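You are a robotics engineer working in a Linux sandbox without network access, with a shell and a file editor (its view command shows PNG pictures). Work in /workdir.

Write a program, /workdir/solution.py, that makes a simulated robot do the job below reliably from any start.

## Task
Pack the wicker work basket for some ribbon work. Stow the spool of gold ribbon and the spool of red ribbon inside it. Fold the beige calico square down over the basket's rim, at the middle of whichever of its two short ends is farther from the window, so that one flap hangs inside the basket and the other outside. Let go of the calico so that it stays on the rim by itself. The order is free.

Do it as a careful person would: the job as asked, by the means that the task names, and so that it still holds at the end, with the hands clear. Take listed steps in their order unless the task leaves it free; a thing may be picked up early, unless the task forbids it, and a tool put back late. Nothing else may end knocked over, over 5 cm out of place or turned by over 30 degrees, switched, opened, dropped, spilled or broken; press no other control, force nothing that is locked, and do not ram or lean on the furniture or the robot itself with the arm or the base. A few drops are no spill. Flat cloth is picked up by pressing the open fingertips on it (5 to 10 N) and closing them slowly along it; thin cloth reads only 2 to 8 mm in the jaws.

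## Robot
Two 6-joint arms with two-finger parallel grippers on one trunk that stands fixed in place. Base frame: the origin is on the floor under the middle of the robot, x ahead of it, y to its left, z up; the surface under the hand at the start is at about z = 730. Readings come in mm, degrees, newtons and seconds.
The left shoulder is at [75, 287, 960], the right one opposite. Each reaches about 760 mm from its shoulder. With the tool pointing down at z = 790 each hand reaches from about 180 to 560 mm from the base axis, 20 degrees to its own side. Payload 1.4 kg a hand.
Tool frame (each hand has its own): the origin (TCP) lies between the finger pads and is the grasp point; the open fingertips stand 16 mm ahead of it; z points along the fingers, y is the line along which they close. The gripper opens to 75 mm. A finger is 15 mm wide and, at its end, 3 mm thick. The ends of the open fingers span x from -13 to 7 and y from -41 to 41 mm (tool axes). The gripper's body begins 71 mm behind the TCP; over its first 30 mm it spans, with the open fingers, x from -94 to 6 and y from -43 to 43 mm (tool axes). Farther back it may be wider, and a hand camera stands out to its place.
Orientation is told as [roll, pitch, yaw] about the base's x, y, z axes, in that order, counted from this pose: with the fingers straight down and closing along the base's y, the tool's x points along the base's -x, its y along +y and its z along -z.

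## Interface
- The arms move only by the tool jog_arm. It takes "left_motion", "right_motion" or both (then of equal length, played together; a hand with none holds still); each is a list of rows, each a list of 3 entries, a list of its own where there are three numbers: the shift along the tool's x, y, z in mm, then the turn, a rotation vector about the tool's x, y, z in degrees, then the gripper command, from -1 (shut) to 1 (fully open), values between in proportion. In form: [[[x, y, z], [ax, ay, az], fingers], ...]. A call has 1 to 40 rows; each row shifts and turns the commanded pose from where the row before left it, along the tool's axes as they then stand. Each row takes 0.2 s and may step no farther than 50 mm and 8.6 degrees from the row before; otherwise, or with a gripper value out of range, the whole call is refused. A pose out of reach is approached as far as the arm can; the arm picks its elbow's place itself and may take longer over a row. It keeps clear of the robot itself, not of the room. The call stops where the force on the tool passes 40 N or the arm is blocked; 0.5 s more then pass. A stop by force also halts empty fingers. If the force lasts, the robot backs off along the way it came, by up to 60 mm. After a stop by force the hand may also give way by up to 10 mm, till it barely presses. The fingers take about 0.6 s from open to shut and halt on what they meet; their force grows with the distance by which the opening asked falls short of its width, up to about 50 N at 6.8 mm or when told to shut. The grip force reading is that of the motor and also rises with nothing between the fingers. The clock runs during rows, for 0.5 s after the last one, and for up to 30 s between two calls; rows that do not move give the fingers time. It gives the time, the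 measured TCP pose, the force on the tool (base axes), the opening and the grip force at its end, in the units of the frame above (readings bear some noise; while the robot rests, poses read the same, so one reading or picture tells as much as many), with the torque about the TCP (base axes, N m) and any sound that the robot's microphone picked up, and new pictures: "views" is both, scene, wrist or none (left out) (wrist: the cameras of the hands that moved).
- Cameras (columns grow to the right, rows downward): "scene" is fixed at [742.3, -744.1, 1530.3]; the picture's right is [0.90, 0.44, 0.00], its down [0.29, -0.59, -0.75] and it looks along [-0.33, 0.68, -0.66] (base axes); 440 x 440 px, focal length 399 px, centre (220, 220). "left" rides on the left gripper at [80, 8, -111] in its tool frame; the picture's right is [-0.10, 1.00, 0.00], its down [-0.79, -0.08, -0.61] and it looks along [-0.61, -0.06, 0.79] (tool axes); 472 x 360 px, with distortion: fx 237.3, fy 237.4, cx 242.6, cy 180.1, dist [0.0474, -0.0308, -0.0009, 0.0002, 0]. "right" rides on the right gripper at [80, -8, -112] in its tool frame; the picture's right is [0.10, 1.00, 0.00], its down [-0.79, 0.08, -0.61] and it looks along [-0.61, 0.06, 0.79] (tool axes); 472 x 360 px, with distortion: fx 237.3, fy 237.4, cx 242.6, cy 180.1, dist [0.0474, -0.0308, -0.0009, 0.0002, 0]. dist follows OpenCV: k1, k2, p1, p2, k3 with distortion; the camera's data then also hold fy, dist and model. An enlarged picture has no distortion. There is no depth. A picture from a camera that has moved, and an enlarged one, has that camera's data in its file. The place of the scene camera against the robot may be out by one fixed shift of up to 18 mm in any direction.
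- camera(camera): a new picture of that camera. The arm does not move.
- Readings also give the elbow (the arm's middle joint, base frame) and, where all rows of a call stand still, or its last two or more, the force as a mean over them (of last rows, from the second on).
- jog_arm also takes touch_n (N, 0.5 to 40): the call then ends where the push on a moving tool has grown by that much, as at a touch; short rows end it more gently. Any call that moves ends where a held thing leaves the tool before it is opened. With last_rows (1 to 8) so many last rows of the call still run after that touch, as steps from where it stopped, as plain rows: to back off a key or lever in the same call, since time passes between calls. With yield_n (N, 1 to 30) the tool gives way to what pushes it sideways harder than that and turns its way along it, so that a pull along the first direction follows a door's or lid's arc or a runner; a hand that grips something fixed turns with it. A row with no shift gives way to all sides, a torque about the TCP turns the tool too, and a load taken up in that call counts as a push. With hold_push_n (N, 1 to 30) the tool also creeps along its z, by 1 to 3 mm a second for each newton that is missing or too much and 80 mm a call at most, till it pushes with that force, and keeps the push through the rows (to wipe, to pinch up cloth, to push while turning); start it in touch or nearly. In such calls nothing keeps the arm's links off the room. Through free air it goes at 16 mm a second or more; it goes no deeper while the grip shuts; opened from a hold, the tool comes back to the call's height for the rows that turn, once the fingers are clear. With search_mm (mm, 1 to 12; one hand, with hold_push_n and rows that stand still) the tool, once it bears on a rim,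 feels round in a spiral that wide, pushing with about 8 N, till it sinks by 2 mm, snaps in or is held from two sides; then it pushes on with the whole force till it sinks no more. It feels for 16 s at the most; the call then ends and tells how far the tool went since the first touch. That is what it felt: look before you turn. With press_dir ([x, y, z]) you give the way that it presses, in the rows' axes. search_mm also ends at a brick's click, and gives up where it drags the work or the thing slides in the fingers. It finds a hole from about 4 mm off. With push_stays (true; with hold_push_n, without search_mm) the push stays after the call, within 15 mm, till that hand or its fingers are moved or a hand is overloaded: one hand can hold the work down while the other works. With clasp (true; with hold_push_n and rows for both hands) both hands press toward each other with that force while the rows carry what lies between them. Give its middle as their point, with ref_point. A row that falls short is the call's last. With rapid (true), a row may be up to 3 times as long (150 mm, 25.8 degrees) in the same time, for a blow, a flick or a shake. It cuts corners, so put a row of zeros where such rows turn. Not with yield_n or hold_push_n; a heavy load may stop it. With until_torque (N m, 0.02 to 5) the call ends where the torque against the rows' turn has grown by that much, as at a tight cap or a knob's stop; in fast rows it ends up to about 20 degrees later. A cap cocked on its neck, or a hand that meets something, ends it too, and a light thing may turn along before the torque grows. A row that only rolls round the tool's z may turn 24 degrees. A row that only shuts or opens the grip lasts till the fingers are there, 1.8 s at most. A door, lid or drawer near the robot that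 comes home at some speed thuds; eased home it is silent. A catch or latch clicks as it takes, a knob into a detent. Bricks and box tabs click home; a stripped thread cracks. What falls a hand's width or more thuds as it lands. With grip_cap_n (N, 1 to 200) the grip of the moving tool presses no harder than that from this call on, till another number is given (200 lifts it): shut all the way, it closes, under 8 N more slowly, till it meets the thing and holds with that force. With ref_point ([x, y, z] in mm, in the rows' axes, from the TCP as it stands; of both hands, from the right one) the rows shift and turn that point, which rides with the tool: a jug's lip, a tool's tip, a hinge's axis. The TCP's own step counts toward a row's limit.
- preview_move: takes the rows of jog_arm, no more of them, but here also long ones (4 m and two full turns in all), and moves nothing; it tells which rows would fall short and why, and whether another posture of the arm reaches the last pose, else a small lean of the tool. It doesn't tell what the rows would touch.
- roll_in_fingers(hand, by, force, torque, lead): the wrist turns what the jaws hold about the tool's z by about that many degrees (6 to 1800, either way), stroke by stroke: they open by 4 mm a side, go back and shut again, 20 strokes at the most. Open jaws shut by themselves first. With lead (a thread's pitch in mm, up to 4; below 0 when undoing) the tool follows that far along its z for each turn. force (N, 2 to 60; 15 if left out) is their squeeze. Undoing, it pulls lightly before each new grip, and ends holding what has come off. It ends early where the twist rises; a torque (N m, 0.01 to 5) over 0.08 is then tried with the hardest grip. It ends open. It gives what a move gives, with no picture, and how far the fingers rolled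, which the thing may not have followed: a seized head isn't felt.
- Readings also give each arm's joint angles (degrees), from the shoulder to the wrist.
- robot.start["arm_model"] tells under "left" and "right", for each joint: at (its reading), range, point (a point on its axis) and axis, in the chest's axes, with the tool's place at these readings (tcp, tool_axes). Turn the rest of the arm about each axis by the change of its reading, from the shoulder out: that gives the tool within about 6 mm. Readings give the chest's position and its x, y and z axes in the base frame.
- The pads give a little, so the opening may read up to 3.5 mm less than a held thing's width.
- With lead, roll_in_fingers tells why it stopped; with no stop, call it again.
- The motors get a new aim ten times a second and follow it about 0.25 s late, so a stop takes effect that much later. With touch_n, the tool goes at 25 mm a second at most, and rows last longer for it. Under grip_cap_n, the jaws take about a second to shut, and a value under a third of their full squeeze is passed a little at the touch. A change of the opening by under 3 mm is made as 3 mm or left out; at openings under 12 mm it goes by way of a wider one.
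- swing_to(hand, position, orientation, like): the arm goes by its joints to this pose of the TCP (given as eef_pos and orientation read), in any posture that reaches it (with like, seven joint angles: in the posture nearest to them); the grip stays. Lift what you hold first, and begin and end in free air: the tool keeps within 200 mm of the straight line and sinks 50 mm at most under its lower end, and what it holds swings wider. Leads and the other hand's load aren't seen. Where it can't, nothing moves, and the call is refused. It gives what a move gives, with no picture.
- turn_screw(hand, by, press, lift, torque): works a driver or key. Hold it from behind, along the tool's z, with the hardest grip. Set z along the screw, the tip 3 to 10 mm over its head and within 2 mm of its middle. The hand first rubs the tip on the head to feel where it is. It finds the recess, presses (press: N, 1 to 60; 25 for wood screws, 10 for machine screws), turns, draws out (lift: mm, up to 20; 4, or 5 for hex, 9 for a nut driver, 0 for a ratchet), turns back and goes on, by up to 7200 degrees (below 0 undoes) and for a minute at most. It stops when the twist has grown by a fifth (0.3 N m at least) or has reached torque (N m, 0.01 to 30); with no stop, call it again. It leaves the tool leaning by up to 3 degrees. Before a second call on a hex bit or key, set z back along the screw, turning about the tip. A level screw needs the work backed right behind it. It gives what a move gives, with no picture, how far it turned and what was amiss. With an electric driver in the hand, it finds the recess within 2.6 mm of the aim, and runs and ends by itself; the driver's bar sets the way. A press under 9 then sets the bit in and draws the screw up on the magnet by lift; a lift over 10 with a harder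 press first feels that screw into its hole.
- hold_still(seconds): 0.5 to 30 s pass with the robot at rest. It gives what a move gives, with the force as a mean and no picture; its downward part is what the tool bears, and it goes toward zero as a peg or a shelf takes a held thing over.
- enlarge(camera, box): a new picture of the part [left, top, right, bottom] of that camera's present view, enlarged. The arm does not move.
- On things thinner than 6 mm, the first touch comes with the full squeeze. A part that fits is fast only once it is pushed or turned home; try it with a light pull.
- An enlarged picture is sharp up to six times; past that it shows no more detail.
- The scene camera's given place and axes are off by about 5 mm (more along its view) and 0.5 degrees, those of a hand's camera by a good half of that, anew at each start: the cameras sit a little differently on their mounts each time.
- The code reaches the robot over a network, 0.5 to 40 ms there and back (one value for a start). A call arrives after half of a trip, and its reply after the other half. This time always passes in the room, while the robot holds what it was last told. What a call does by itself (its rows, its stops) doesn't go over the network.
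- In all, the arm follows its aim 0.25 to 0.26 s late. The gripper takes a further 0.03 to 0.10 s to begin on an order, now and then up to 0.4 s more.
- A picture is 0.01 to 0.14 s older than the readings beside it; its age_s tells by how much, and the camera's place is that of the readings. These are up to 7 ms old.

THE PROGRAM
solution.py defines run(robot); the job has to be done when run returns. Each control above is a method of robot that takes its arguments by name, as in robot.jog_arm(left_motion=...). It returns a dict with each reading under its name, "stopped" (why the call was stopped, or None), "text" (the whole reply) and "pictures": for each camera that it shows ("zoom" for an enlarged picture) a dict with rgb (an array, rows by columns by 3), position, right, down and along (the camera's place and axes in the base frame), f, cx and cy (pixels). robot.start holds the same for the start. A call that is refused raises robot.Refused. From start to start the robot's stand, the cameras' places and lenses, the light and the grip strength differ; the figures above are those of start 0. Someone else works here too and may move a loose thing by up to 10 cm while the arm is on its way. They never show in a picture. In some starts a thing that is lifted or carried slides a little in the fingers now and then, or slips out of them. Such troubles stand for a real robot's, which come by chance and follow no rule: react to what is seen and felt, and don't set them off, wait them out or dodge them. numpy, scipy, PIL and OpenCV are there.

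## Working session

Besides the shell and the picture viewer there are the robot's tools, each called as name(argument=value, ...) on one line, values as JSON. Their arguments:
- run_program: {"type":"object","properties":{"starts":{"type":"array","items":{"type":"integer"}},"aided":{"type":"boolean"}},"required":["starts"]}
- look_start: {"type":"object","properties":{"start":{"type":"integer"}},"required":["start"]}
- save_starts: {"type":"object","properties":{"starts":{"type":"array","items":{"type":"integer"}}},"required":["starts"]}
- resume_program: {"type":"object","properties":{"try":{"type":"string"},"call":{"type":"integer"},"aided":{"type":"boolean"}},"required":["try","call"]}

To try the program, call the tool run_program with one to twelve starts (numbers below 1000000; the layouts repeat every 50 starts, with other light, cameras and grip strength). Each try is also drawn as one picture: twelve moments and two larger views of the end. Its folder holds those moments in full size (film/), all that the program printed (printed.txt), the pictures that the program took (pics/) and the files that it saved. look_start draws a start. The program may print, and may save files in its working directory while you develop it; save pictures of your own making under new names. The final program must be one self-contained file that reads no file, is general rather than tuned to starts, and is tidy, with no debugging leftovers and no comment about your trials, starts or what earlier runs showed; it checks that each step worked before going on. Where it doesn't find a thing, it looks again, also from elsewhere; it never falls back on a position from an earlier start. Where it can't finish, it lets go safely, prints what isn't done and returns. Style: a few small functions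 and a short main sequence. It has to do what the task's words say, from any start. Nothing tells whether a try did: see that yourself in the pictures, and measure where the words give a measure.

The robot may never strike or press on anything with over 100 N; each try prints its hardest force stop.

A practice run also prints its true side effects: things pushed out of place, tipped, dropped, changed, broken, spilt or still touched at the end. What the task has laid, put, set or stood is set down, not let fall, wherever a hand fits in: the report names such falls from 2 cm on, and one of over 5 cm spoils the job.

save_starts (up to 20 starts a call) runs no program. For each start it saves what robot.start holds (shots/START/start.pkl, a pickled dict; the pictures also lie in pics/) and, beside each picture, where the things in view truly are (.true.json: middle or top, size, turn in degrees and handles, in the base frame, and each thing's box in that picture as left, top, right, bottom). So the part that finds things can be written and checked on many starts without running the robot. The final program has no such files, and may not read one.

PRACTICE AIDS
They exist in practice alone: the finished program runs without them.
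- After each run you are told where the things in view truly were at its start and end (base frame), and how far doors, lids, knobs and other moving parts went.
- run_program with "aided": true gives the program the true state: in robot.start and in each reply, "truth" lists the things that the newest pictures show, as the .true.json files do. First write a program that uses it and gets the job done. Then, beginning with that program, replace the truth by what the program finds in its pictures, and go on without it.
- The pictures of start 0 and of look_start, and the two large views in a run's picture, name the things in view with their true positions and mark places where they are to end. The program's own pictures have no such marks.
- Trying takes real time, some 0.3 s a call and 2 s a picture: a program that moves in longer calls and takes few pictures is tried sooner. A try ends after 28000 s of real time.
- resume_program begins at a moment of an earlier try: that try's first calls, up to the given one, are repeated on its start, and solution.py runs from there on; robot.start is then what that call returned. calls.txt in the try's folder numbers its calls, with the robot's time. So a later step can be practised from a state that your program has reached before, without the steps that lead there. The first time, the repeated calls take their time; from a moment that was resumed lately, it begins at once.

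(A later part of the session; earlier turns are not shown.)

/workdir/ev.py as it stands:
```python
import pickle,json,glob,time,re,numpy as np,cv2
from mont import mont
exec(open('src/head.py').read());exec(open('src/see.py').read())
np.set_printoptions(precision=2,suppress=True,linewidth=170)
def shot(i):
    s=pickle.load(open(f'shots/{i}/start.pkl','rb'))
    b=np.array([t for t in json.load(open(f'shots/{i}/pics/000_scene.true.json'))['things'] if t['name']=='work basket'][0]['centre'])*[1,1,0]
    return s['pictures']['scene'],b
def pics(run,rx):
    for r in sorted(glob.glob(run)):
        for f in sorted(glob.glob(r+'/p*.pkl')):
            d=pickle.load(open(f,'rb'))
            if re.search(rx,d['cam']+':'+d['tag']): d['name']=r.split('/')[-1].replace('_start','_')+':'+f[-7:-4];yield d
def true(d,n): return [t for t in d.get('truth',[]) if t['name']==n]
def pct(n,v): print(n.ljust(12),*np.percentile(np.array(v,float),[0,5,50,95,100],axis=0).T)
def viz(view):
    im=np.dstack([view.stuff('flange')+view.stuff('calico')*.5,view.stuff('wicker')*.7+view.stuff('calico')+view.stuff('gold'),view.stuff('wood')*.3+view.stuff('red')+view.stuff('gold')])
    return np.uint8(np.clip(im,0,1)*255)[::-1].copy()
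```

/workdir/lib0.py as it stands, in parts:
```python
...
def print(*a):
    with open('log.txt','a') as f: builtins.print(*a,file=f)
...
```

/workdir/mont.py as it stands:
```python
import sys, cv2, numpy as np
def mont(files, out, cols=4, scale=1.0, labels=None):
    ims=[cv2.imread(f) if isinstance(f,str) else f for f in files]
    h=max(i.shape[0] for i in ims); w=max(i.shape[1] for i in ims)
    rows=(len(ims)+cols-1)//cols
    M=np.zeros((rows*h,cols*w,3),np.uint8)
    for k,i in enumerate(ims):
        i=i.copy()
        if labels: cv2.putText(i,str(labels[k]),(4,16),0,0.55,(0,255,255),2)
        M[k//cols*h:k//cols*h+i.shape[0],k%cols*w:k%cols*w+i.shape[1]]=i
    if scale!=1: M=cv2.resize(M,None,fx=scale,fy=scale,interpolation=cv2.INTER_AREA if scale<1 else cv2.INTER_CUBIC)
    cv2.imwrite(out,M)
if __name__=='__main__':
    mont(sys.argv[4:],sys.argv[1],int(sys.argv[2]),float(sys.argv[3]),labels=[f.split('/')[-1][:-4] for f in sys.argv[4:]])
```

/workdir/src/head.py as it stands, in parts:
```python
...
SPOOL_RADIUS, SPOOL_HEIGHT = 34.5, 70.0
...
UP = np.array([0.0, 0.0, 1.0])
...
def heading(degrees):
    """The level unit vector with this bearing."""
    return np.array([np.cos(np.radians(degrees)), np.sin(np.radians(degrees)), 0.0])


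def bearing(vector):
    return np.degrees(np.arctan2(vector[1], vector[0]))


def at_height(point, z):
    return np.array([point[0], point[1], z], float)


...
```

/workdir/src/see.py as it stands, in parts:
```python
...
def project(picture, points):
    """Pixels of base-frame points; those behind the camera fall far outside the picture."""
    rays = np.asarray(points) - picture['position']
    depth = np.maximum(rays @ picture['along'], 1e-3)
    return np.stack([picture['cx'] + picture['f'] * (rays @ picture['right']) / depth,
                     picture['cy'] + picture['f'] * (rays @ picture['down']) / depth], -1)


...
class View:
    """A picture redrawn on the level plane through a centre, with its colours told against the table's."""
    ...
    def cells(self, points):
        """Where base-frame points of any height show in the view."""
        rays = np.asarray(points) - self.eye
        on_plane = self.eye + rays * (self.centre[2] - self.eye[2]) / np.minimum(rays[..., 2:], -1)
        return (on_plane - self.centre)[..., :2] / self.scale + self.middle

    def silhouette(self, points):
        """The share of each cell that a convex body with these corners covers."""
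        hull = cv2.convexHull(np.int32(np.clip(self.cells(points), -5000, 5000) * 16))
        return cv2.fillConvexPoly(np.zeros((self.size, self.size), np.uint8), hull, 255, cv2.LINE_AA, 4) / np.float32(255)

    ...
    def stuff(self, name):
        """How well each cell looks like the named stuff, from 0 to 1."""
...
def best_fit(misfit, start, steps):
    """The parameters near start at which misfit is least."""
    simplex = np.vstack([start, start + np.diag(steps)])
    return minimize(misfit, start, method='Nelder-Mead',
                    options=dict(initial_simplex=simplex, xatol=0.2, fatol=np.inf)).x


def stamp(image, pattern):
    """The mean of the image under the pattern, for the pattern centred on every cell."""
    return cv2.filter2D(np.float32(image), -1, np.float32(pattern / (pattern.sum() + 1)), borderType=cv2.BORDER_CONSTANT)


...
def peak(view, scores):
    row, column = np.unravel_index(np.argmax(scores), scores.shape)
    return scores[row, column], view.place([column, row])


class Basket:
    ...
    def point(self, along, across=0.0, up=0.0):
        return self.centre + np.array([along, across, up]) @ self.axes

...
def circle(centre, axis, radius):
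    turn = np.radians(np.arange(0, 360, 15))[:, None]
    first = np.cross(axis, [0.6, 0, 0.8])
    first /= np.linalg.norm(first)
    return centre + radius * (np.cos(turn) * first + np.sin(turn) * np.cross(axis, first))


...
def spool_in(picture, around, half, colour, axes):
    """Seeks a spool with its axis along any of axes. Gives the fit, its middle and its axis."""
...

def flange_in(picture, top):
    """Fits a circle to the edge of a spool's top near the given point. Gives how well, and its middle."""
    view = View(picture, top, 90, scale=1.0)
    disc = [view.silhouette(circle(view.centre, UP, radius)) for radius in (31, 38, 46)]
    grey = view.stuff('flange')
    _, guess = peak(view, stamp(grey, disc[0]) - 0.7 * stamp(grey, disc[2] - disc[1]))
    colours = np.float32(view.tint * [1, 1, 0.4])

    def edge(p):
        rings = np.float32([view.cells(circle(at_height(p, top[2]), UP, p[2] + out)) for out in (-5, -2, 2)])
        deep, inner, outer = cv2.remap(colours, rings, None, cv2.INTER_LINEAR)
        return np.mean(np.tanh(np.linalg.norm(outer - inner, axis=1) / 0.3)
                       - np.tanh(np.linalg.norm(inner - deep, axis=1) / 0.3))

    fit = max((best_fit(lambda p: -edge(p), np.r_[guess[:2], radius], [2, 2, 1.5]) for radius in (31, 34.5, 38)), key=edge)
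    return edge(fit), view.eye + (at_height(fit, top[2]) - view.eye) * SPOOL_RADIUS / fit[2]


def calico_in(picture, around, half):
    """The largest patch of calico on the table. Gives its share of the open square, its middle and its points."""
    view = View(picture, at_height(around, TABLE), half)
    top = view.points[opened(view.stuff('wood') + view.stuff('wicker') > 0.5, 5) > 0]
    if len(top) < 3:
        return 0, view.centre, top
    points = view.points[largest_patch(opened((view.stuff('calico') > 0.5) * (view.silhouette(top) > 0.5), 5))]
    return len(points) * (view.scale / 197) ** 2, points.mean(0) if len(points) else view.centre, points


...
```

View /workdir/view/a.png

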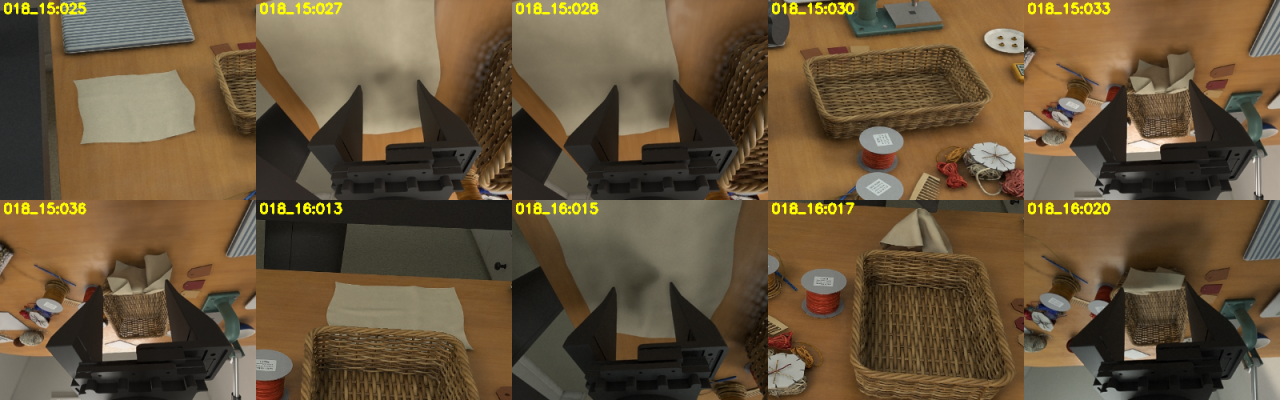

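```bash
cd /workdir && python3 - <<'E'
s=open('src/see.py').read()
a=s.index("def flange_in");b=s.index("def calico_in")
s=s[:a]+'''def flange_in(picture, top):
    """Fits an ellipse to the edge of a spool's top near the given point. Gives how well, and its middle.

    Its width across the line of sight tells the distance, even if the camera is tipped a little.
    """
    view = View(picture, top, 75, scale=1.0)
    disc = [view.silhouette(circle(view.centre, UP, radius)) for radius in (31, 38, 46)]
    grey = view.stuff('flange')
    _, guess = peak(view, (stamp(grey, disc[0]) - 0.7 * stamp(grey, disc[2] - disc[1])) * disc[1])
    colours = np.float32(view.tint * [1, 1, 0.4])
    turn = np.radians(np.arange(0, 360, 10))[:, None]
    across, away = (wave(turn) * heading(bearing(top - view.eye) + a) for wave, a in ((np.cos, 90), (np.sin, 0)))

    def edge(p):
        rings = [at_height(p, top[2]) + (p[2] + out) * across + (p[3] + out) * away for out in (-5, -2, 2)]
        deep, inner, outer = cv2.remap(colours, np.float32(view.cells(rings)), None, cv2.INTER_LINEAR)
        contrast = np.tanh(np.linalg.norm(outer - inner, axis=1) / 0.3) - np.tanh(np.linalg.norm(inner - deep, axis=1) / 0.3)
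        return contrast.mean() - 0.5 * (p[3] / p[2] - 1) ** 2

    starts = [np.r_[guess[:2], wide, wide * long] for wide in (29, 34.5, 40) for long in (0.85, 1.1)]
    fit = max((best_fit(lambda p: -edge(p), start, [2, 2, 1.5, 1.5]) for start in starts), key=edge)
    return edge(fit), view.eye + (at_height(fit, top[2]) - view.eye) * SPOOL_RADIUS / fit[2]


'''+s[b:]
open('src/see.py','w').write(s)
E
cat > ev7.py <<'E'
exec(open('ev.py').read())
import sys
_bf=best_fit
ims=[];L=[]
for r in sorted(glob.glob(sys.argv[1]),key=lambda s:int(s.split('start')[-1])):
    out=[];seen=set()
    for d in pics(r,'(left|right):.*sight_spool'):
        key=(d['cam'],'align' in d['tag'])
        if sum(k[:2]==key for k in seen)>=2: continue
        seen.add((*key,d['name']))
        S=true(d,'ribbon spool');
        if not S: continue
        p=d['pic'];best=None
        for t in S:
            for col in('gold','red'):
                f,m,_=spool_in(p,np.array(t['centre']),60,col,[UP])
                px=project(p,m)
                if abs(px[0]/p['rgb'].shape[1]-.5)<.12 and(best is None or f>best[0]): best=(f,m,np.array(t['centre']),col)
        if best is None: continue
        f,m,c,col=best
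        f2,top=flange_in(p,at_height(m,800))
        out.append(f"{d['cam'][0]}{col[0]} {f:.2f} {f2:.2f} {np.int32(np.round(top-c-[0,0,35])).tolist()}")
    print(r.split('start')[-1],' | '.join(out))
E
python3 ev7.py 'runs/018_*'
```

```text
2 rg 0.62 0.79 [-3, 0, -12] | rg 0.63 0.81 [-4, -2, -10] | rg 0.61 0.81 [-6, 0, -10] | rg 0.62 0.81 [-6, -1, -10]
3 rg 0.62 0.75 [3, 10, -2] | rg 0.62 0.76 [4, 9, -2] | lg 0.00 0.14 [-49, 82, 10] | lg 0.02 0.65 [-54, 87, 13]
5 rg 0.63 0.85 [5, -4, -10] | rg 0.63 0.85 [5, -6, -10] | rg 0.65 0.85 [7, -5, -11] | rg 0.65 0.85 [5, -6, -10]
11 rr 0.62 0.56 [17, 8, -27] | rg 0.61 0.85 [-4, -7, -11] | rg 0.61 0.83 [-4, -7, -12] | rg 0.61 0.83 [-4, -6, -12]
12 rg 0.55 0.78 [1, -1, -17] | rg 0.51 0.75 [3, 1, -16] | rg 0.55 0.78 [1, 0, -16] | rg 0.53 0.76 [2, 1, -16]
13 rg 0.52 0.77 [9, 4, -2] | rg 0.54 0.78 [9, 5, -3] | rg 0.53 0.78 [10, 3, -3] | rg 0.54 0.79 [10, 2, -3]
14 rg 0.59 0.60 [1, 2, -16] | rg 0.58 0.62 [3, 0, -15] | rg 0.59 0.66 [2, 0, -15] | rg 0.58 0.64 [2, -1, -15]
15 rg 0.56 0.83 [2, -11, -21] | rg 0.59 0.45 [-1, -11, -18] | lg 0.68 0.72 [2, 2, -9] | lg 0.68 0.73 [5, 4, -8]
16 rg 0.54 0.73 [9, 3, 1] | rg 0.54 0.71 [9, 4, 2] | rg 0.54 0.70 [9, 3, 1] | rg 0.55 0.72 [9, 3, 2]
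18 rg 0.64 0.73 [6, 1, -8] | rg 0.63 0.69 [8, 1, -7] | rg 0.65 0.73 [7, 1, -8] | rg 0.63 0.74 [7, 0, -9]
```

```bash
cd /workdir && cat > ev8.py <<'E'
exec(open('ev.py').read())
import sys
fits=[]
_bf=best_fit
def best_fit(m,s,st):
    r=_bf(m,s,st);fits.append((m(r),r));return r
ims=[];L=[]
for r in sorted(glob.glob('runs/018_*'),key=lambda s:int(s.split('start')[-1])):
    d=list(pics(r,'right:.*sight_spool<align'))[0];p=d['pic']
    c=min((np.array(t['centre']) for t in true(d,'ribbon spool')),key=lambda c:c[1])
    f,m,_=spool_in(p,c,60,'gold',[UP]);fits.clear();top0=at_height(m,800)
    f2,top=flange_in(p,top0);q=min(fits,key=lambda t:t[0])[1]
    print(d['name'],q[2:],(top-c-[0,0,35]),'spread',np.array([t[1][2] for t in fits]),-np.array([t[0] for t in fits]))
    turn=np.radians(np.arange(0,360,10))[:,None];b=bearing(top0-p['position'])
    E=project(p,at_height(q,800)+q[2]*np.cos(turn)*heading(b+90)+q[3]*np.sin(turn)*heading(b))
    im=p['rgb'][:,:,::-1].copy();cx,cy=E.mean(0).astype(int);w=int(np.ptp(E[:,0])*.7)
    k=240/(2*w);im=cv2.warpAffine(im,np.float32([[k,0,-k*(cx-w)],[0,k,-k*(cy-w*.7)]]),(240,170),flags=cv2.INTER_CUBIC)
    for e in E: cv2.circle(im,(int(round(k*(e[0]-cx+w))),int(round(k*(e[1]-cy+w*.7)))),1,(0,0,255),-1)
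    ims.append(im);L.append(d['name'])
print(p['rgb'].shape,p['f'],p['cx'],p['cy'],true(d,'ribbon spool')[0])
mont(ims,'view/a.png',5,1,L)
E
python3 ev8.py
```

```text
018_2:004 [31.02 29.26] [ -3.01  -0.12 -11.54] spread [31.08 31.02 31.11 29.15 32.24 40.71] [0.79 0.79 0.79 0.1  0.47 0.12]
018_3:004 [33.85 34.95] [ 2.87 10.47 -2.03] spread [33.84 33.81 33.9  33.85 33.94 41.7 ] [0.74 0.75 0.74 0.75 0.74 0.19]
018_5:004 [31.5  29.89] [  5.15  -3.75 -10.22] spread [31.36 31.54 31.5  35.41 42.87 40.02] [0.85 0.85 0.85 0.22 0.23 0.15]
018_11:004 [30.66 28.16] [ -3.83  -5.67 -13.29] spread [30.66 30.84 30.68 37.47 38.03 38.53] [0.84 0.84 0.84 0.22 0.27 0.17]
018_12:004 [29.81 28.05] [  1.26  -0.61 -16.59] spread [29.81 29.96 36.59 35.1  39.97 40.38] [0.78 0.78 0.42 0.19 0.17 0.08]
018_13:004 [33.76 34.36] [ 8.91  4.49 -2.3 ] spread [33.48 33.76 33.81 33.76 40.33 46.16] [0.77 0.77 0.77 0.77 0.36 0.13]
018_14:004 [29.96 28.39] [  1.35   2.34 -16.04] spread [29.9  30.01 29.96 39.99 38.38 43.65] [0.6  0.6  0.6  0.15 0.16 0.15]
018_15:004 [28.83 24.92] [  2.18 -10.92 -20.91] spread [28.96 28.83 33.83 32.93 40.87 43.96] [0.83 0.83 0.41 0.22 0.12 0.16]
018_16:004 [34.94 37.34] [9.04 3.06 1.36] spread [34.94 29.65 34.86 34.97 35.03 43.75] [0.73 0.43 0.73 0.73 0.73 0.37]
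018_18:004 [32.06 30.68] [ 6.42  0.57 -8.22] spread [32.06 32.01 31.96 31.78 40.2  42.79] [0.73 0.73 0.73 0.41 0.37 0.18]
(357, 472, 3) 234.2 242.8 177.9 {'name': 'ribbon spool', 'centre': [606.0, -193.0, 765.0], 'size': [69.0, 69.0, 70.0], 'yaw': 32.0, 'tilt': 0, 'foot_top_z': [730.0, 800.0]}
```

View /workdir/view/a.png

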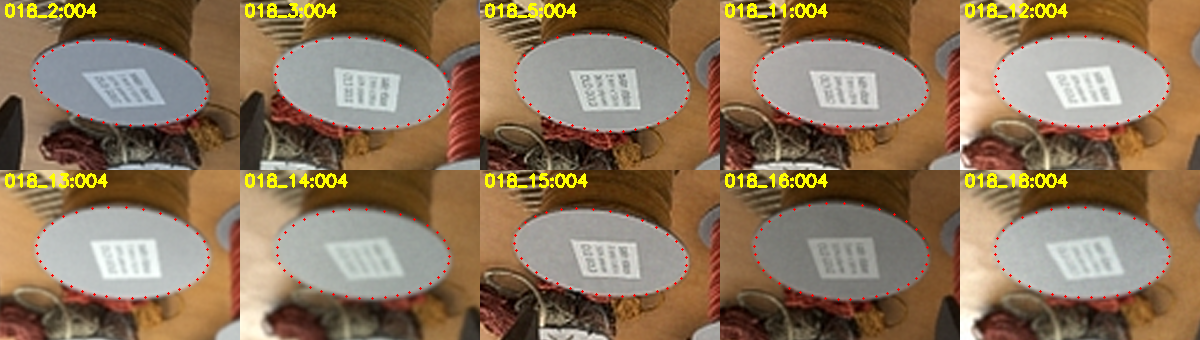

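```bash
cd /workdir && cat src/head.py src/arm.py src/see.py
```

```text
"""Pack the work basket: hang the calico over its rim and stow the two spools of ribbon.

The left hand hangs the calico and then draws the basket into the right hand's reach by its rim.
The spools are taken by their top flanges and stood in it, and the basket is slid back to its place.
"""
import copy

import cv2
import numpy as np
from scipy.optimize import minimize
from scipy.spatial.transform import Rotation

# Lengths are in mm and angles in degrees, in the base frame.
TABLE = 730.0
RIM = TABLE + 90
FLOOR = TABLE + 9
BASKET_HALF = np.array([150.0, 100.0])
CORNER = 36.0
RIM_LINE = 143.0
SPOOL_RADIUS, SPOOL_HEIGHT = 34.5, 70.0
JAWS = 75.0

WORK_AREA = np.array([560.0, 0.0, TABLE])
UP = np.array([0.0, 0.0, 1.0])


class Trouble(Exception):
    """A step went wrong."""


def heading(degrees):
    """The level unit vector with this bearing."""
    return np.array([np.cos(np.radians(degrees)), np.sin(np.radians(degrees)), 0.0])


def bearing(vector):
    return np.degrees(np.arctan2(vector[1], vector[0]))


def at_height(point, z):
    return np.array([point[0], point[1], z], float)


def apart(a, b):
    """The level distance between two points."""
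    return np.hypot(a[0] - b[0], a[1] - b[1])


# ---------------------------------------------------------------- moving

FINGERS_DOWN = np.diag([-1.0, 1.0, -1.0])


def attitude(toward, tilt, twist=0.0):
    """Tool axes: the fingers lean from straight down toward a bearing, twisted about themselves."""
    return Rotation.from_euler('ZYZ', [toward, -tilt, twist], degrees=True).as_matrix() @ FINGERS_DOWN


class Arm:
    """One arm, moved through poses: pairs of a position and the tool's axes."""

    def __init__(self, robot, side):
        self.robot, self.side, self.state = robot, side, robot.start
        self.sign = 1 if side == 'left' else -1
        self.shoulder = np.array([60.0, 300.0 * self.sign, 960.0])
        self.opening = JAWS
        self.way_back = []  # poses that return what the hand carries to where it lay

    @property
    def pos(self):
        return np.array(self.state[self.side + '_eef_pos'])

    @property
    def axes(self):
        angles = self.state[self.side + '_orientation']
        return Rotation.from_euler('xyz', angles, degrees=True).as_matrix() @ FINGERS_DOWN

    @property
    def width(self):
        return self.state[self.side + '_gripper_width']

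    def facing(self, point):
        return bearing(point - self.shoulder)

    def reaches(self, point, axes):
        """Whether the pose leaves the elbow well bent and the wrist short of its stop."""
        wrist = point + axes @ [-44.5, 0, -240.5] - self.shoulder
        out = np.hypot(wrist[0], wrist[1])
        span = np.hypot(out - 20, wrist[2])
        if not 120 < span < 488:
            return False
        forearm = np.arctan2(wrist[2], out - 20) - np.arccos((span ** 2 + 252 ** 2 - 264 ** 2) / (2 * 252 * span))
        lean = np.arctan2(axes[:2, 2] @ wrist[:2] / out, -axes[2, 2])
        return np.degrees(forearm - lean) < 8

    def least_tilt(self, point, toward, twist=0.0, tilt=0.0):
        """The least lean, from tilt on, at which the point is in reach; 90 if it never is."""
        return next((t for t in np.arange(tilt, 75) if self.reaches(point, attitude(toward, t, twist))), 90)

    def pose(self, point, toward, twist=0.0, tilt=0.0):
        """A pose at the point that leans by tilt, or by as much more as the reach needs."""
        tilt = self.least_tilt(point, toward, twist, tilt)
        if tilt == 90:
            raise Trouble(f'it is out of reach of the {self.side} arm')
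        return point, attitude(toward, tilt, twist)

    def near(self, point, axes):
        """The pose with these axes, drawn in toward the shoulder as far as the reach needs."""
        drawn_in = (point - back * heading(self.facing(point)) for back in range(0, 500, 3))
        return next((p for p in drawn_in if self.reaches(p, axes)), point), axes

    def play(self, steps, **options):
        """Runs steps of a shift and a turn in the tool's axes and an opening."""
        rows = [[list(map(float, shift)), list(map(float, turn)), float(2 * opening / JAWS - 1)]
                for shift, turn, opening in steps]
        for i in range(0, len(rows), 40):
            self.state = self.robot.jog_arm(**{self.side + '_motion': rows[i:i + 40]}, **options)
            if self.state['stopped']:
                raise Trouble(self.state['stopped'])

    def move(self, *poses, step=15.0):
        """Goes along straight lines through the poses, by at most step a row."""
        steps, pos, axes = [], self.pos, self.axes
        for goal, goal_axes in poses:
            turn = Rotation.from_matrix(axes.T @ goal_axes).as_rotvec(degrees=True)
            count = int(max(np.linalg.norm(goal - pos) / step, np.linalg.norm(turn) / min(8, step / 3))) + 1
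            for _ in range(count):
                steps.append((axes.T @ (goal - pos) / count, turn / count, self.opening))
                axes = axes @ Rotation.from_rotvec(turn / count, degrees=True).as_matrix()
            pos = goal
        self.play(steps)

    def arrive(self, *poses, step=10.0, within=3.0):
        """Like move, and then takes out what the soft joints have left over."""
        self.move(*poses, step=step)
        for _ in range(3):
            if np.linalg.norm(self.pos - poses[-1][0]) > within:
                self.move(poses[-1], step=8)

    def travel(self, pose):
        """Goes to a pose high over the table and round the shoulder."""
        poses = [pose]
        if abs(self.facing(self.pos) - self.facing(pose[0])) > 45:
            halfway = Rotation.from_matrix([self.axes, pose[1]]).mean().as_matrix()
            way = heading((self.facing(self.pos) + self.facing(pose[0])) / 2)
            poses.insert(0, (at_height(self.shoulder + 320 * way, 990), halfway))
        self.move(*poses, step=40)

    def fingers(self, opening, rows=2, **options):
        """Sets the jaws and gives them some rows' time, with the tool standing still."""
        self.opening = opening
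        self.play([(np.zeros(3), np.zeros(3), opening)] * rows, **options)

    def park(self):
        """Rises and swings out to the side, clear of the work and of the scene camera's view."""
        if self.pos[2] < RIM + 90:
            self.move(self.near(at_height(self.pos, RIM + 110), self.axes), step=20)
        self.opening = JAWS
        rest = at_height(self.shoulder + 280 * heading(62 * self.sign), 1000)
        if np.linalg.norm(self.pos - rest) > 30:
            self.travel((rest, attitude(20 * self.sign, 0)))

    def withdraw(self):
        """Sets down what the hand may still carry, lets go and parks."""
        way_back, self.way_back = self.way_back, []
        if way_back and self.width > 0.8 and 'left the tool' not in (self.state['stopped'] or ''):
            self.arrive(*way_back, within=6)
        if self.opening < 60:
            self.fingers(JAWS)
        self.park()

    def picture(self):
        """The hand camera's whole view, without distortion."""
        rows, columns = self.robot.start['pictures'][self.side]['rgb'].shape[:2]
        return self.robot.enlarge(camera=self.side, box=[0, 0, columns, rows])['pictures']['zoom']

    def overview(self, point, _half):
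        """Aims the hand camera at a point from well above and gives its picture."""
        toward = self.facing(point)
        out = np.clip(apart(point, self.shoulder) - 150, 280, 430)
        place = at_height(self.shoulder + out * heading(toward), 1020)
        tilt = np.degrees(np.arctan2(apart(point, self.shoulder) - out, place[2] - point[2])) - 12
        self.travel(self.near(place, attitude(toward, max(tilt, 0))))
        return self.picture()


# ---------------------------------------------------------------- reading pictures

def project(picture, points):
    """Pixels of base-frame points; those behind the camera fall far outside the picture."""
    rays = np.asarray(points) - picture['position']
    depth = np.maximum(rays @ picture['along'], 1e-3)
    return np.stack([picture['cx'] + picture['f'] * (rays @ picture['right']) / depth,
                     picture['cy'] + picture['f'] * (rays @ picture['down']) / depth], -1)


def blur(image, sigma):
    return cv2.GaussianBlur(image, (0, 0), sigma)


def ramp(values, zero, one):
    return np.clip((values - zero) / (one - zero), 0, 1)


def tints(rgb):
    """Red over green, green over blue and brightness, as logarithms."""
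    return np.log(rgb + 8) @ np.float32([[1, 0, 0], [-1, 1, 1], [0, -1, 0]])


def grain(brightness, sigma):
    return blur(np.abs(brightness - blur(brightness, sigma)), sigma)


def wood_tint(picture):
    """The table's tint in this picture: it stands in for the light and the camera's colour cast."""
    tint = tints(blur(np.float32(picture['rgb']), 1))
    wood = (tint[..., 0] > 0.12) & (tint[..., 1] > 0.28) & (grain(tint[..., 2], 3) < 0.02)
    return np.median(tint[wood], 0) if wood.sum() > 200 else np.float32([0.31, 0.52, 4.76])


class View:
    """A picture redrawn on the level plane through a centre, with its colours told against the table's."""

    def __init__(self, picture, centre, half, scale=2.0):
        self.eye, self.centre, self.scale = np.array(picture['position']), np.array(centre, float), scale
        self.middle = int(half / scale)
        self.size = 2 * self.middle + 1
        self.points = self.place(np.dstack(np.meshgrid(np.arange(self.size), np.arange(self.size))))
        pixels = np.float32(project(picture, self.points))
        self.seen = ((pixels >= 0) & (pixels <= np.array(picture['rgb'].shape[1::-1]) - 1)).all(-1)
        rgb = cv2.remap(np.float32(picture['rgb']), np.clip(pixels, -1, 5000), None, cv2.INTER_LINEAR,
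                        borderMode=cv2.BORDER_REPLICATE)
        self.grain = grain(tints(rgb)[..., 2], 3.5 / scale)
        self.tint = tints(blur(rgb, 0.8)) - wood_tint(picture)

    def place(self, cells):
        """Base-frame points of cells of the view."""
        offset = (np.asarray(cells, float) - self.middle) * self.scale
        return self.centre + np.concatenate([offset, 0 * offset[..., :1]], -1)

    def cells(self, points):
        """Where base-frame points of any height show in the view."""
        rays = np.asarray(points) - self.eye
        on_plane = self.eye + rays * (self.centre[2] - self.eye[2]) / np.minimum(rays[..., 2:], -1)
        return (on_plane - self.centre)[..., :2] / self.scale + self.middle

    def silhouette(self, points):
        """The share of each cell that a convex body with these corners covers."""
        hull = cv2.convexHull(np.int32(np.clip(self.cells(points), -5000, 5000) * 16))
        return cv2.fillConvexPoly(np.zeros((self.size, self.size), np.uint8), hull, 255, cv2.LINE_AA, 4) / np.float32(255)

    def like(self, red, yellow, spread):
        """How well each cell has this tint, from 0 to 1."""
        distance = np.hypot(self.tint[..., 0] - red, 0.8 * (self.tint[..., 1] - yellow))
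        return ramp(distance, 1.5 * spread, 0.75 * spread) * self.seen

    def stuff(self, name):
        """How well each cell looks like the named stuff, from 0 to 1."""
        red, yellow, bright = self.tint.transpose(2, 0, 1)
        return self.seen * {
            'wood': lambda: self.like(0, 0, 0.13) * ramp(self.grain, 0.09, 0.03),
            'wicker': lambda: self.like(-0.08, -0.08, 0.15) * ramp(self.grain, 0.03, 0.09),
            'calico': lambda: self.like(-0.26, -0.32, 0.09) * ramp(bright, -0.9, -0.6) * ramp(self.grain, 0.1, 0.05),
            'cloth': lambda: ramp(-red - yellow, 0.08, 0.2) * ramp(self.grain, 0.08, 0.04),
            'flange': lambda: self.like(-0.34, -0.51, 0.13) * ramp(bright, -0.8, -0.4),
            'red': lambda: ramp(red - yellow, 0.3, 0.5) * ramp(red, 0.1, 0.25),
            'gold': lambda: ramp(yellow - red, 0.08, 0.2) * ramp(yellow, -0.05, 0.1),
        }[name]()


def best_fit(misfit, start, steps):
    """The parameters near start at which misfit is least."""
    simplex = np.vstack([start, start + np.diag(steps)])
    return minimize(misfit, start, method='Nelder-Mead',
                    options=dict(initial_simplex=simplex, xatol=0.2, fatol=np.inf)).x


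def stamp(image, pattern):
    """The mean of the image under the pattern, for the pattern centred on every cell."""
    return cv2.filter2D(np.float32(image), -1, np.float32(pattern / (pattern.sum() + 1)), borderType=cv2.BORDER_CONSTANT)


def mean_under(image, pattern):
    return np.vdot(image, pattern) / (pattern.sum() + 1)


def largest_patch(mask):
    count, labels, stats, _ = cv2.connectedComponentsWithStats(mask)
    return labels == (1 + np.argmax(stats[1:, cv2.CC_STAT_AREA]) if count > 1 else -1)


def opened(mask, size):
    return cv2.morphologyEx(np.uint8(mask), cv2.MORPH_OPEN, np.ones((size, size)))


def peak(view, scores):
    row, column = np.unravel_index(np.argmax(scores), scores.shape)
    return scores[row, column], view.place([column, row])


class Basket:
    """The basket by the middle of its rim and the bearing of its long axis, away from the robot."""

    def __init__(self, centre, yaw):
        self.centre, self.yaw = at_height(centre, RIM), (yaw + 90) % 180 - 90
        self.axes = np.array([heading(self.yaw), heading(self.yaw + 90), UP])

    def point(self, along, across=0.0, up=0.0):
        return self.centre + np.array([along, across, up]) @ self.axes

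    def local(self, points):
        return (np.asarray(points) - self.centre) @ self.axes.T

    def outside(self, points):
        """The level distance of points from the rim's outer edge; below zero within it."""
        beyond = np.abs(self.local(points)[..., :2]) - BASKET_HALF + CORNER
        return np.linalg.norm(np.maximum(beyond, 0), axis=-1) + np.minimum(beyond.max(-1), 0) - CORNER

    def corners(self):
        turn = np.radians(np.arange(5, 360, 10))
        round_ = np.c_[np.cos(turn), np.sin(turn)]
        rings = [np.c_[np.sign(round_) * (BASKET_HALF - CORNER) + (CORNER - inset) * round_, 0 * turn + up]
                 for inset, up in ((3, -1), (0, -7), (15, TABLE - RIM))]
        return self.centre + np.vstack(rings) @ self.axes


def basket_in(picture, around, half):
    """Fits the basket's outline to the wicker in a picture. Gives the fit, its centre and the basket."""
    view = View(picture, at_height(around, RIM), half)
    wicker, wood = view.stuff('wicker'), view.stuff('wood')
    evidence = wicker - wood
    trials = [(*peak(view, stamp(evidence, view.silhouette(Basket(view.centre, yaw).corners()))), yaw)
              for yaw in range(-90, 90, 15)]
    _, centre, yaw = max(trials, key=lambda trial: trial[0])
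    fit = best_fit(lambda p: -np.vdot(evidence, view.silhouette(Basket(p[:2], p[2]).corners())),
                   np.r_[centre[:2], yaw], [10, 10, 6])
    basket = Basket(fit[:2], fit[2])
    return mean_under(wicker - 2 * wood, view.silhouette(basket.corners())), basket.centre, basket


def circle(centre, axis, radius):
    turn = np.radians(np.arange(0, 360, 15))[:, None]
    first = np.cross(axis, [0.6, 0, 0.8])
    first /= np.linalg.norm(first)
    return centre + radius * (np.cos(turn) * first + np.sin(turn) * np.cross(axis, first))


def spool_sketch(view, centre, axis):
    """What shows of a spool's flanges, of its ribbon and of the ground round it."""
    toward = axis * np.sign(axis @ (view.eye - centre)) * SPOOL_HEIGHT / 2
    near, far = (view.silhouette(circle(centre + end, axis, SPOOL_RADIUS)) for end in (toward, -toward))
    ribbon = view.silhouette(np.vstack([circle(centre + end, axis, 26) for end in (toward, -toward)])) * (1 - near)
    whole = np.maximum(ribbon, np.maximum(near, far))
    around = cv2.dilate(whole, np.ones((11, 11))) - cv2.dilate(whole, np.ones((3, 3)))
    return np.maximum(near, 0.3 * far * (1 - ribbon)), ribbon, around


def spool_in(picture, around, half, colour, axes):
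    """Seeks a spool with its axis along any of axes. Gives the fit, its middle and its axis."""
    view = View(picture, at_height(around, TABLE + SPOOL_HEIGHT / 2), half)
    grey, wound = view.stuff('flange'), view.stuff(colour)
    trials = []
    for axis in axes:
        flanges, ribbon, ground = spool_sketch(view, view.centre, axis)
        fits = stamp(grey, flanges) * np.sqrt(np.abs(stamp(wound, ribbon))) * (1 - stamp(np.maximum(grey, wound), ground))
        trials.append((*peak(view, fits), axis))
    return max(trials, key=lambda trial: trial[0])


def flange_in(picture, top):
    """Fits an ellipse to the edge of a spool's top near the given point. Gives how well, and its middle.

    Its width across the line of sight tells the distance, even if the camera is tipped a little.
    """
    view = View(picture, top, 75, scale=1.0)
    disc = [view.silhouette(circle(view.centre, UP, radius)) for radius in (31, 38, 46)]
    grey = view.stuff('flange')
    _, guess = peak(view, (stamp(grey, disc[0]) - 0.7 * stamp(grey, disc[2] - disc[1])) * disc[1])
    colours = np.float32(view.tint * [1, 1, 0.4])
    turn = np.radians(np.arange(0, 360, 10))[:, None]
    across, away = (wave(turn) * heading(bearing(top - view.eye) + a) for wave, a in ((np.cos, 90), (np.sin, 0)))

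    def edge(p):
        rings = [at_height(p, top[2]) + (p[2] + out) * across + (p[3] + out) * away for out in (-5, -2, 2)]
        deep, inner, outer = cv2.remap(colours, np.float32(view.cells(rings)), None, cv2.INTER_LINEAR)
        contrast = np.tanh(np.linalg.norm(outer - inner, axis=1) / 0.3) - np.tanh(np.linalg.norm(inner - deep, axis=1) / 0.3)
        return contrast.mean() - 0.5 * (p[3] / p[2] - 1) ** 2

    starts = [np.r_[guess[:2], wide, wide * long] for wide in (29, 34.5, 40) for long in (0.85, 1.1)]
    fit = max((best_fit(lambda p: -edge(p), start, [2, 2, 1.5, 1.5]) for start in starts), key=edge)
    return edge(fit), view.eye + (at_height(fit, top[2]) - view.eye) * SPOOL_RADIUS / fit[2]


def calico_in(picture, around, half):
    """The largest patch of calico on the table. Gives its share of the open square, its middle and its points."""
    view = View(picture, at_height(around, TABLE), half)
    top = view.points[opened(view.stuff('wood') + view.stuff('wicker') > 0.5, 5) > 0]
    if len(top) < 3:
        return 0, view.centre, top
    points = view.points[largest_patch(opened((view.stuff('calico') > 0.5) * (view.silhouette(top) > 0.5), 5))]
    return len(points) * (view.scale / 197) ** 2, points.mean(0) if len(points) else view.centre, points


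def calico_edge_in(picture, spot, forward):
    """How far ahead of a spot the calico gives way to bare table, on a strip that the fingers leave in view."""
    view = View(picture, spot, 130, scale=1.0)
    ahead, left = np.arange(-40, 100), np.cross(UP, forward)
    strip = spot + ahead[:, None, None] * forward + np.arange(0, 30, 3)[:, None] * left
    warmth = cv2.remap(view.tint[..., 0] + view.tint[..., 1], np.float32(view.cells(strip)), None, cv2.INTER_LINEAR).mean(1)
    rise = np.convolve(warmth, [1, 1, 1, 0, 0, 0, -1, -1, -1], 'valid') / 3
    return ahead[4 + np.argmax(rise > max(0.15, 0.7 * rise.max()))] + 2 if rise.max() > 0.15 else None


def window_in(picture):
    """The largest busy patch on the plain walls above the horizon. Gives its share of the picture and its bearing."""
    rgb = np.float32(picture['rgb'])
    columns, rows = np.meshgrid(np.arange(rgb.shape[1]) - picture['cx'], np.arange(rgb.shape[0]) - picture['cy'])
    rays = np.dstack([columns, rows, 0 * rows + picture['f']]) @ [picture[key] for key in ('right', 'down', 'along')]
    brightness = tints(blur(rgb, 1))[..., 2]
    busy = grain(brightness, 4)
    fingers = cv2.dilate(opened(brightness < np.median(brightness) - 0.8, 7), np.ones((21, 21)))
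    window = largest_patch(opened((busy > 2 * np.percentile(busy, 30) + 0.006) & (rays[..., 2] > 0) & (fingers == 0), 35))
    return window.mean(), bearing(rays[window].sum(0))
```

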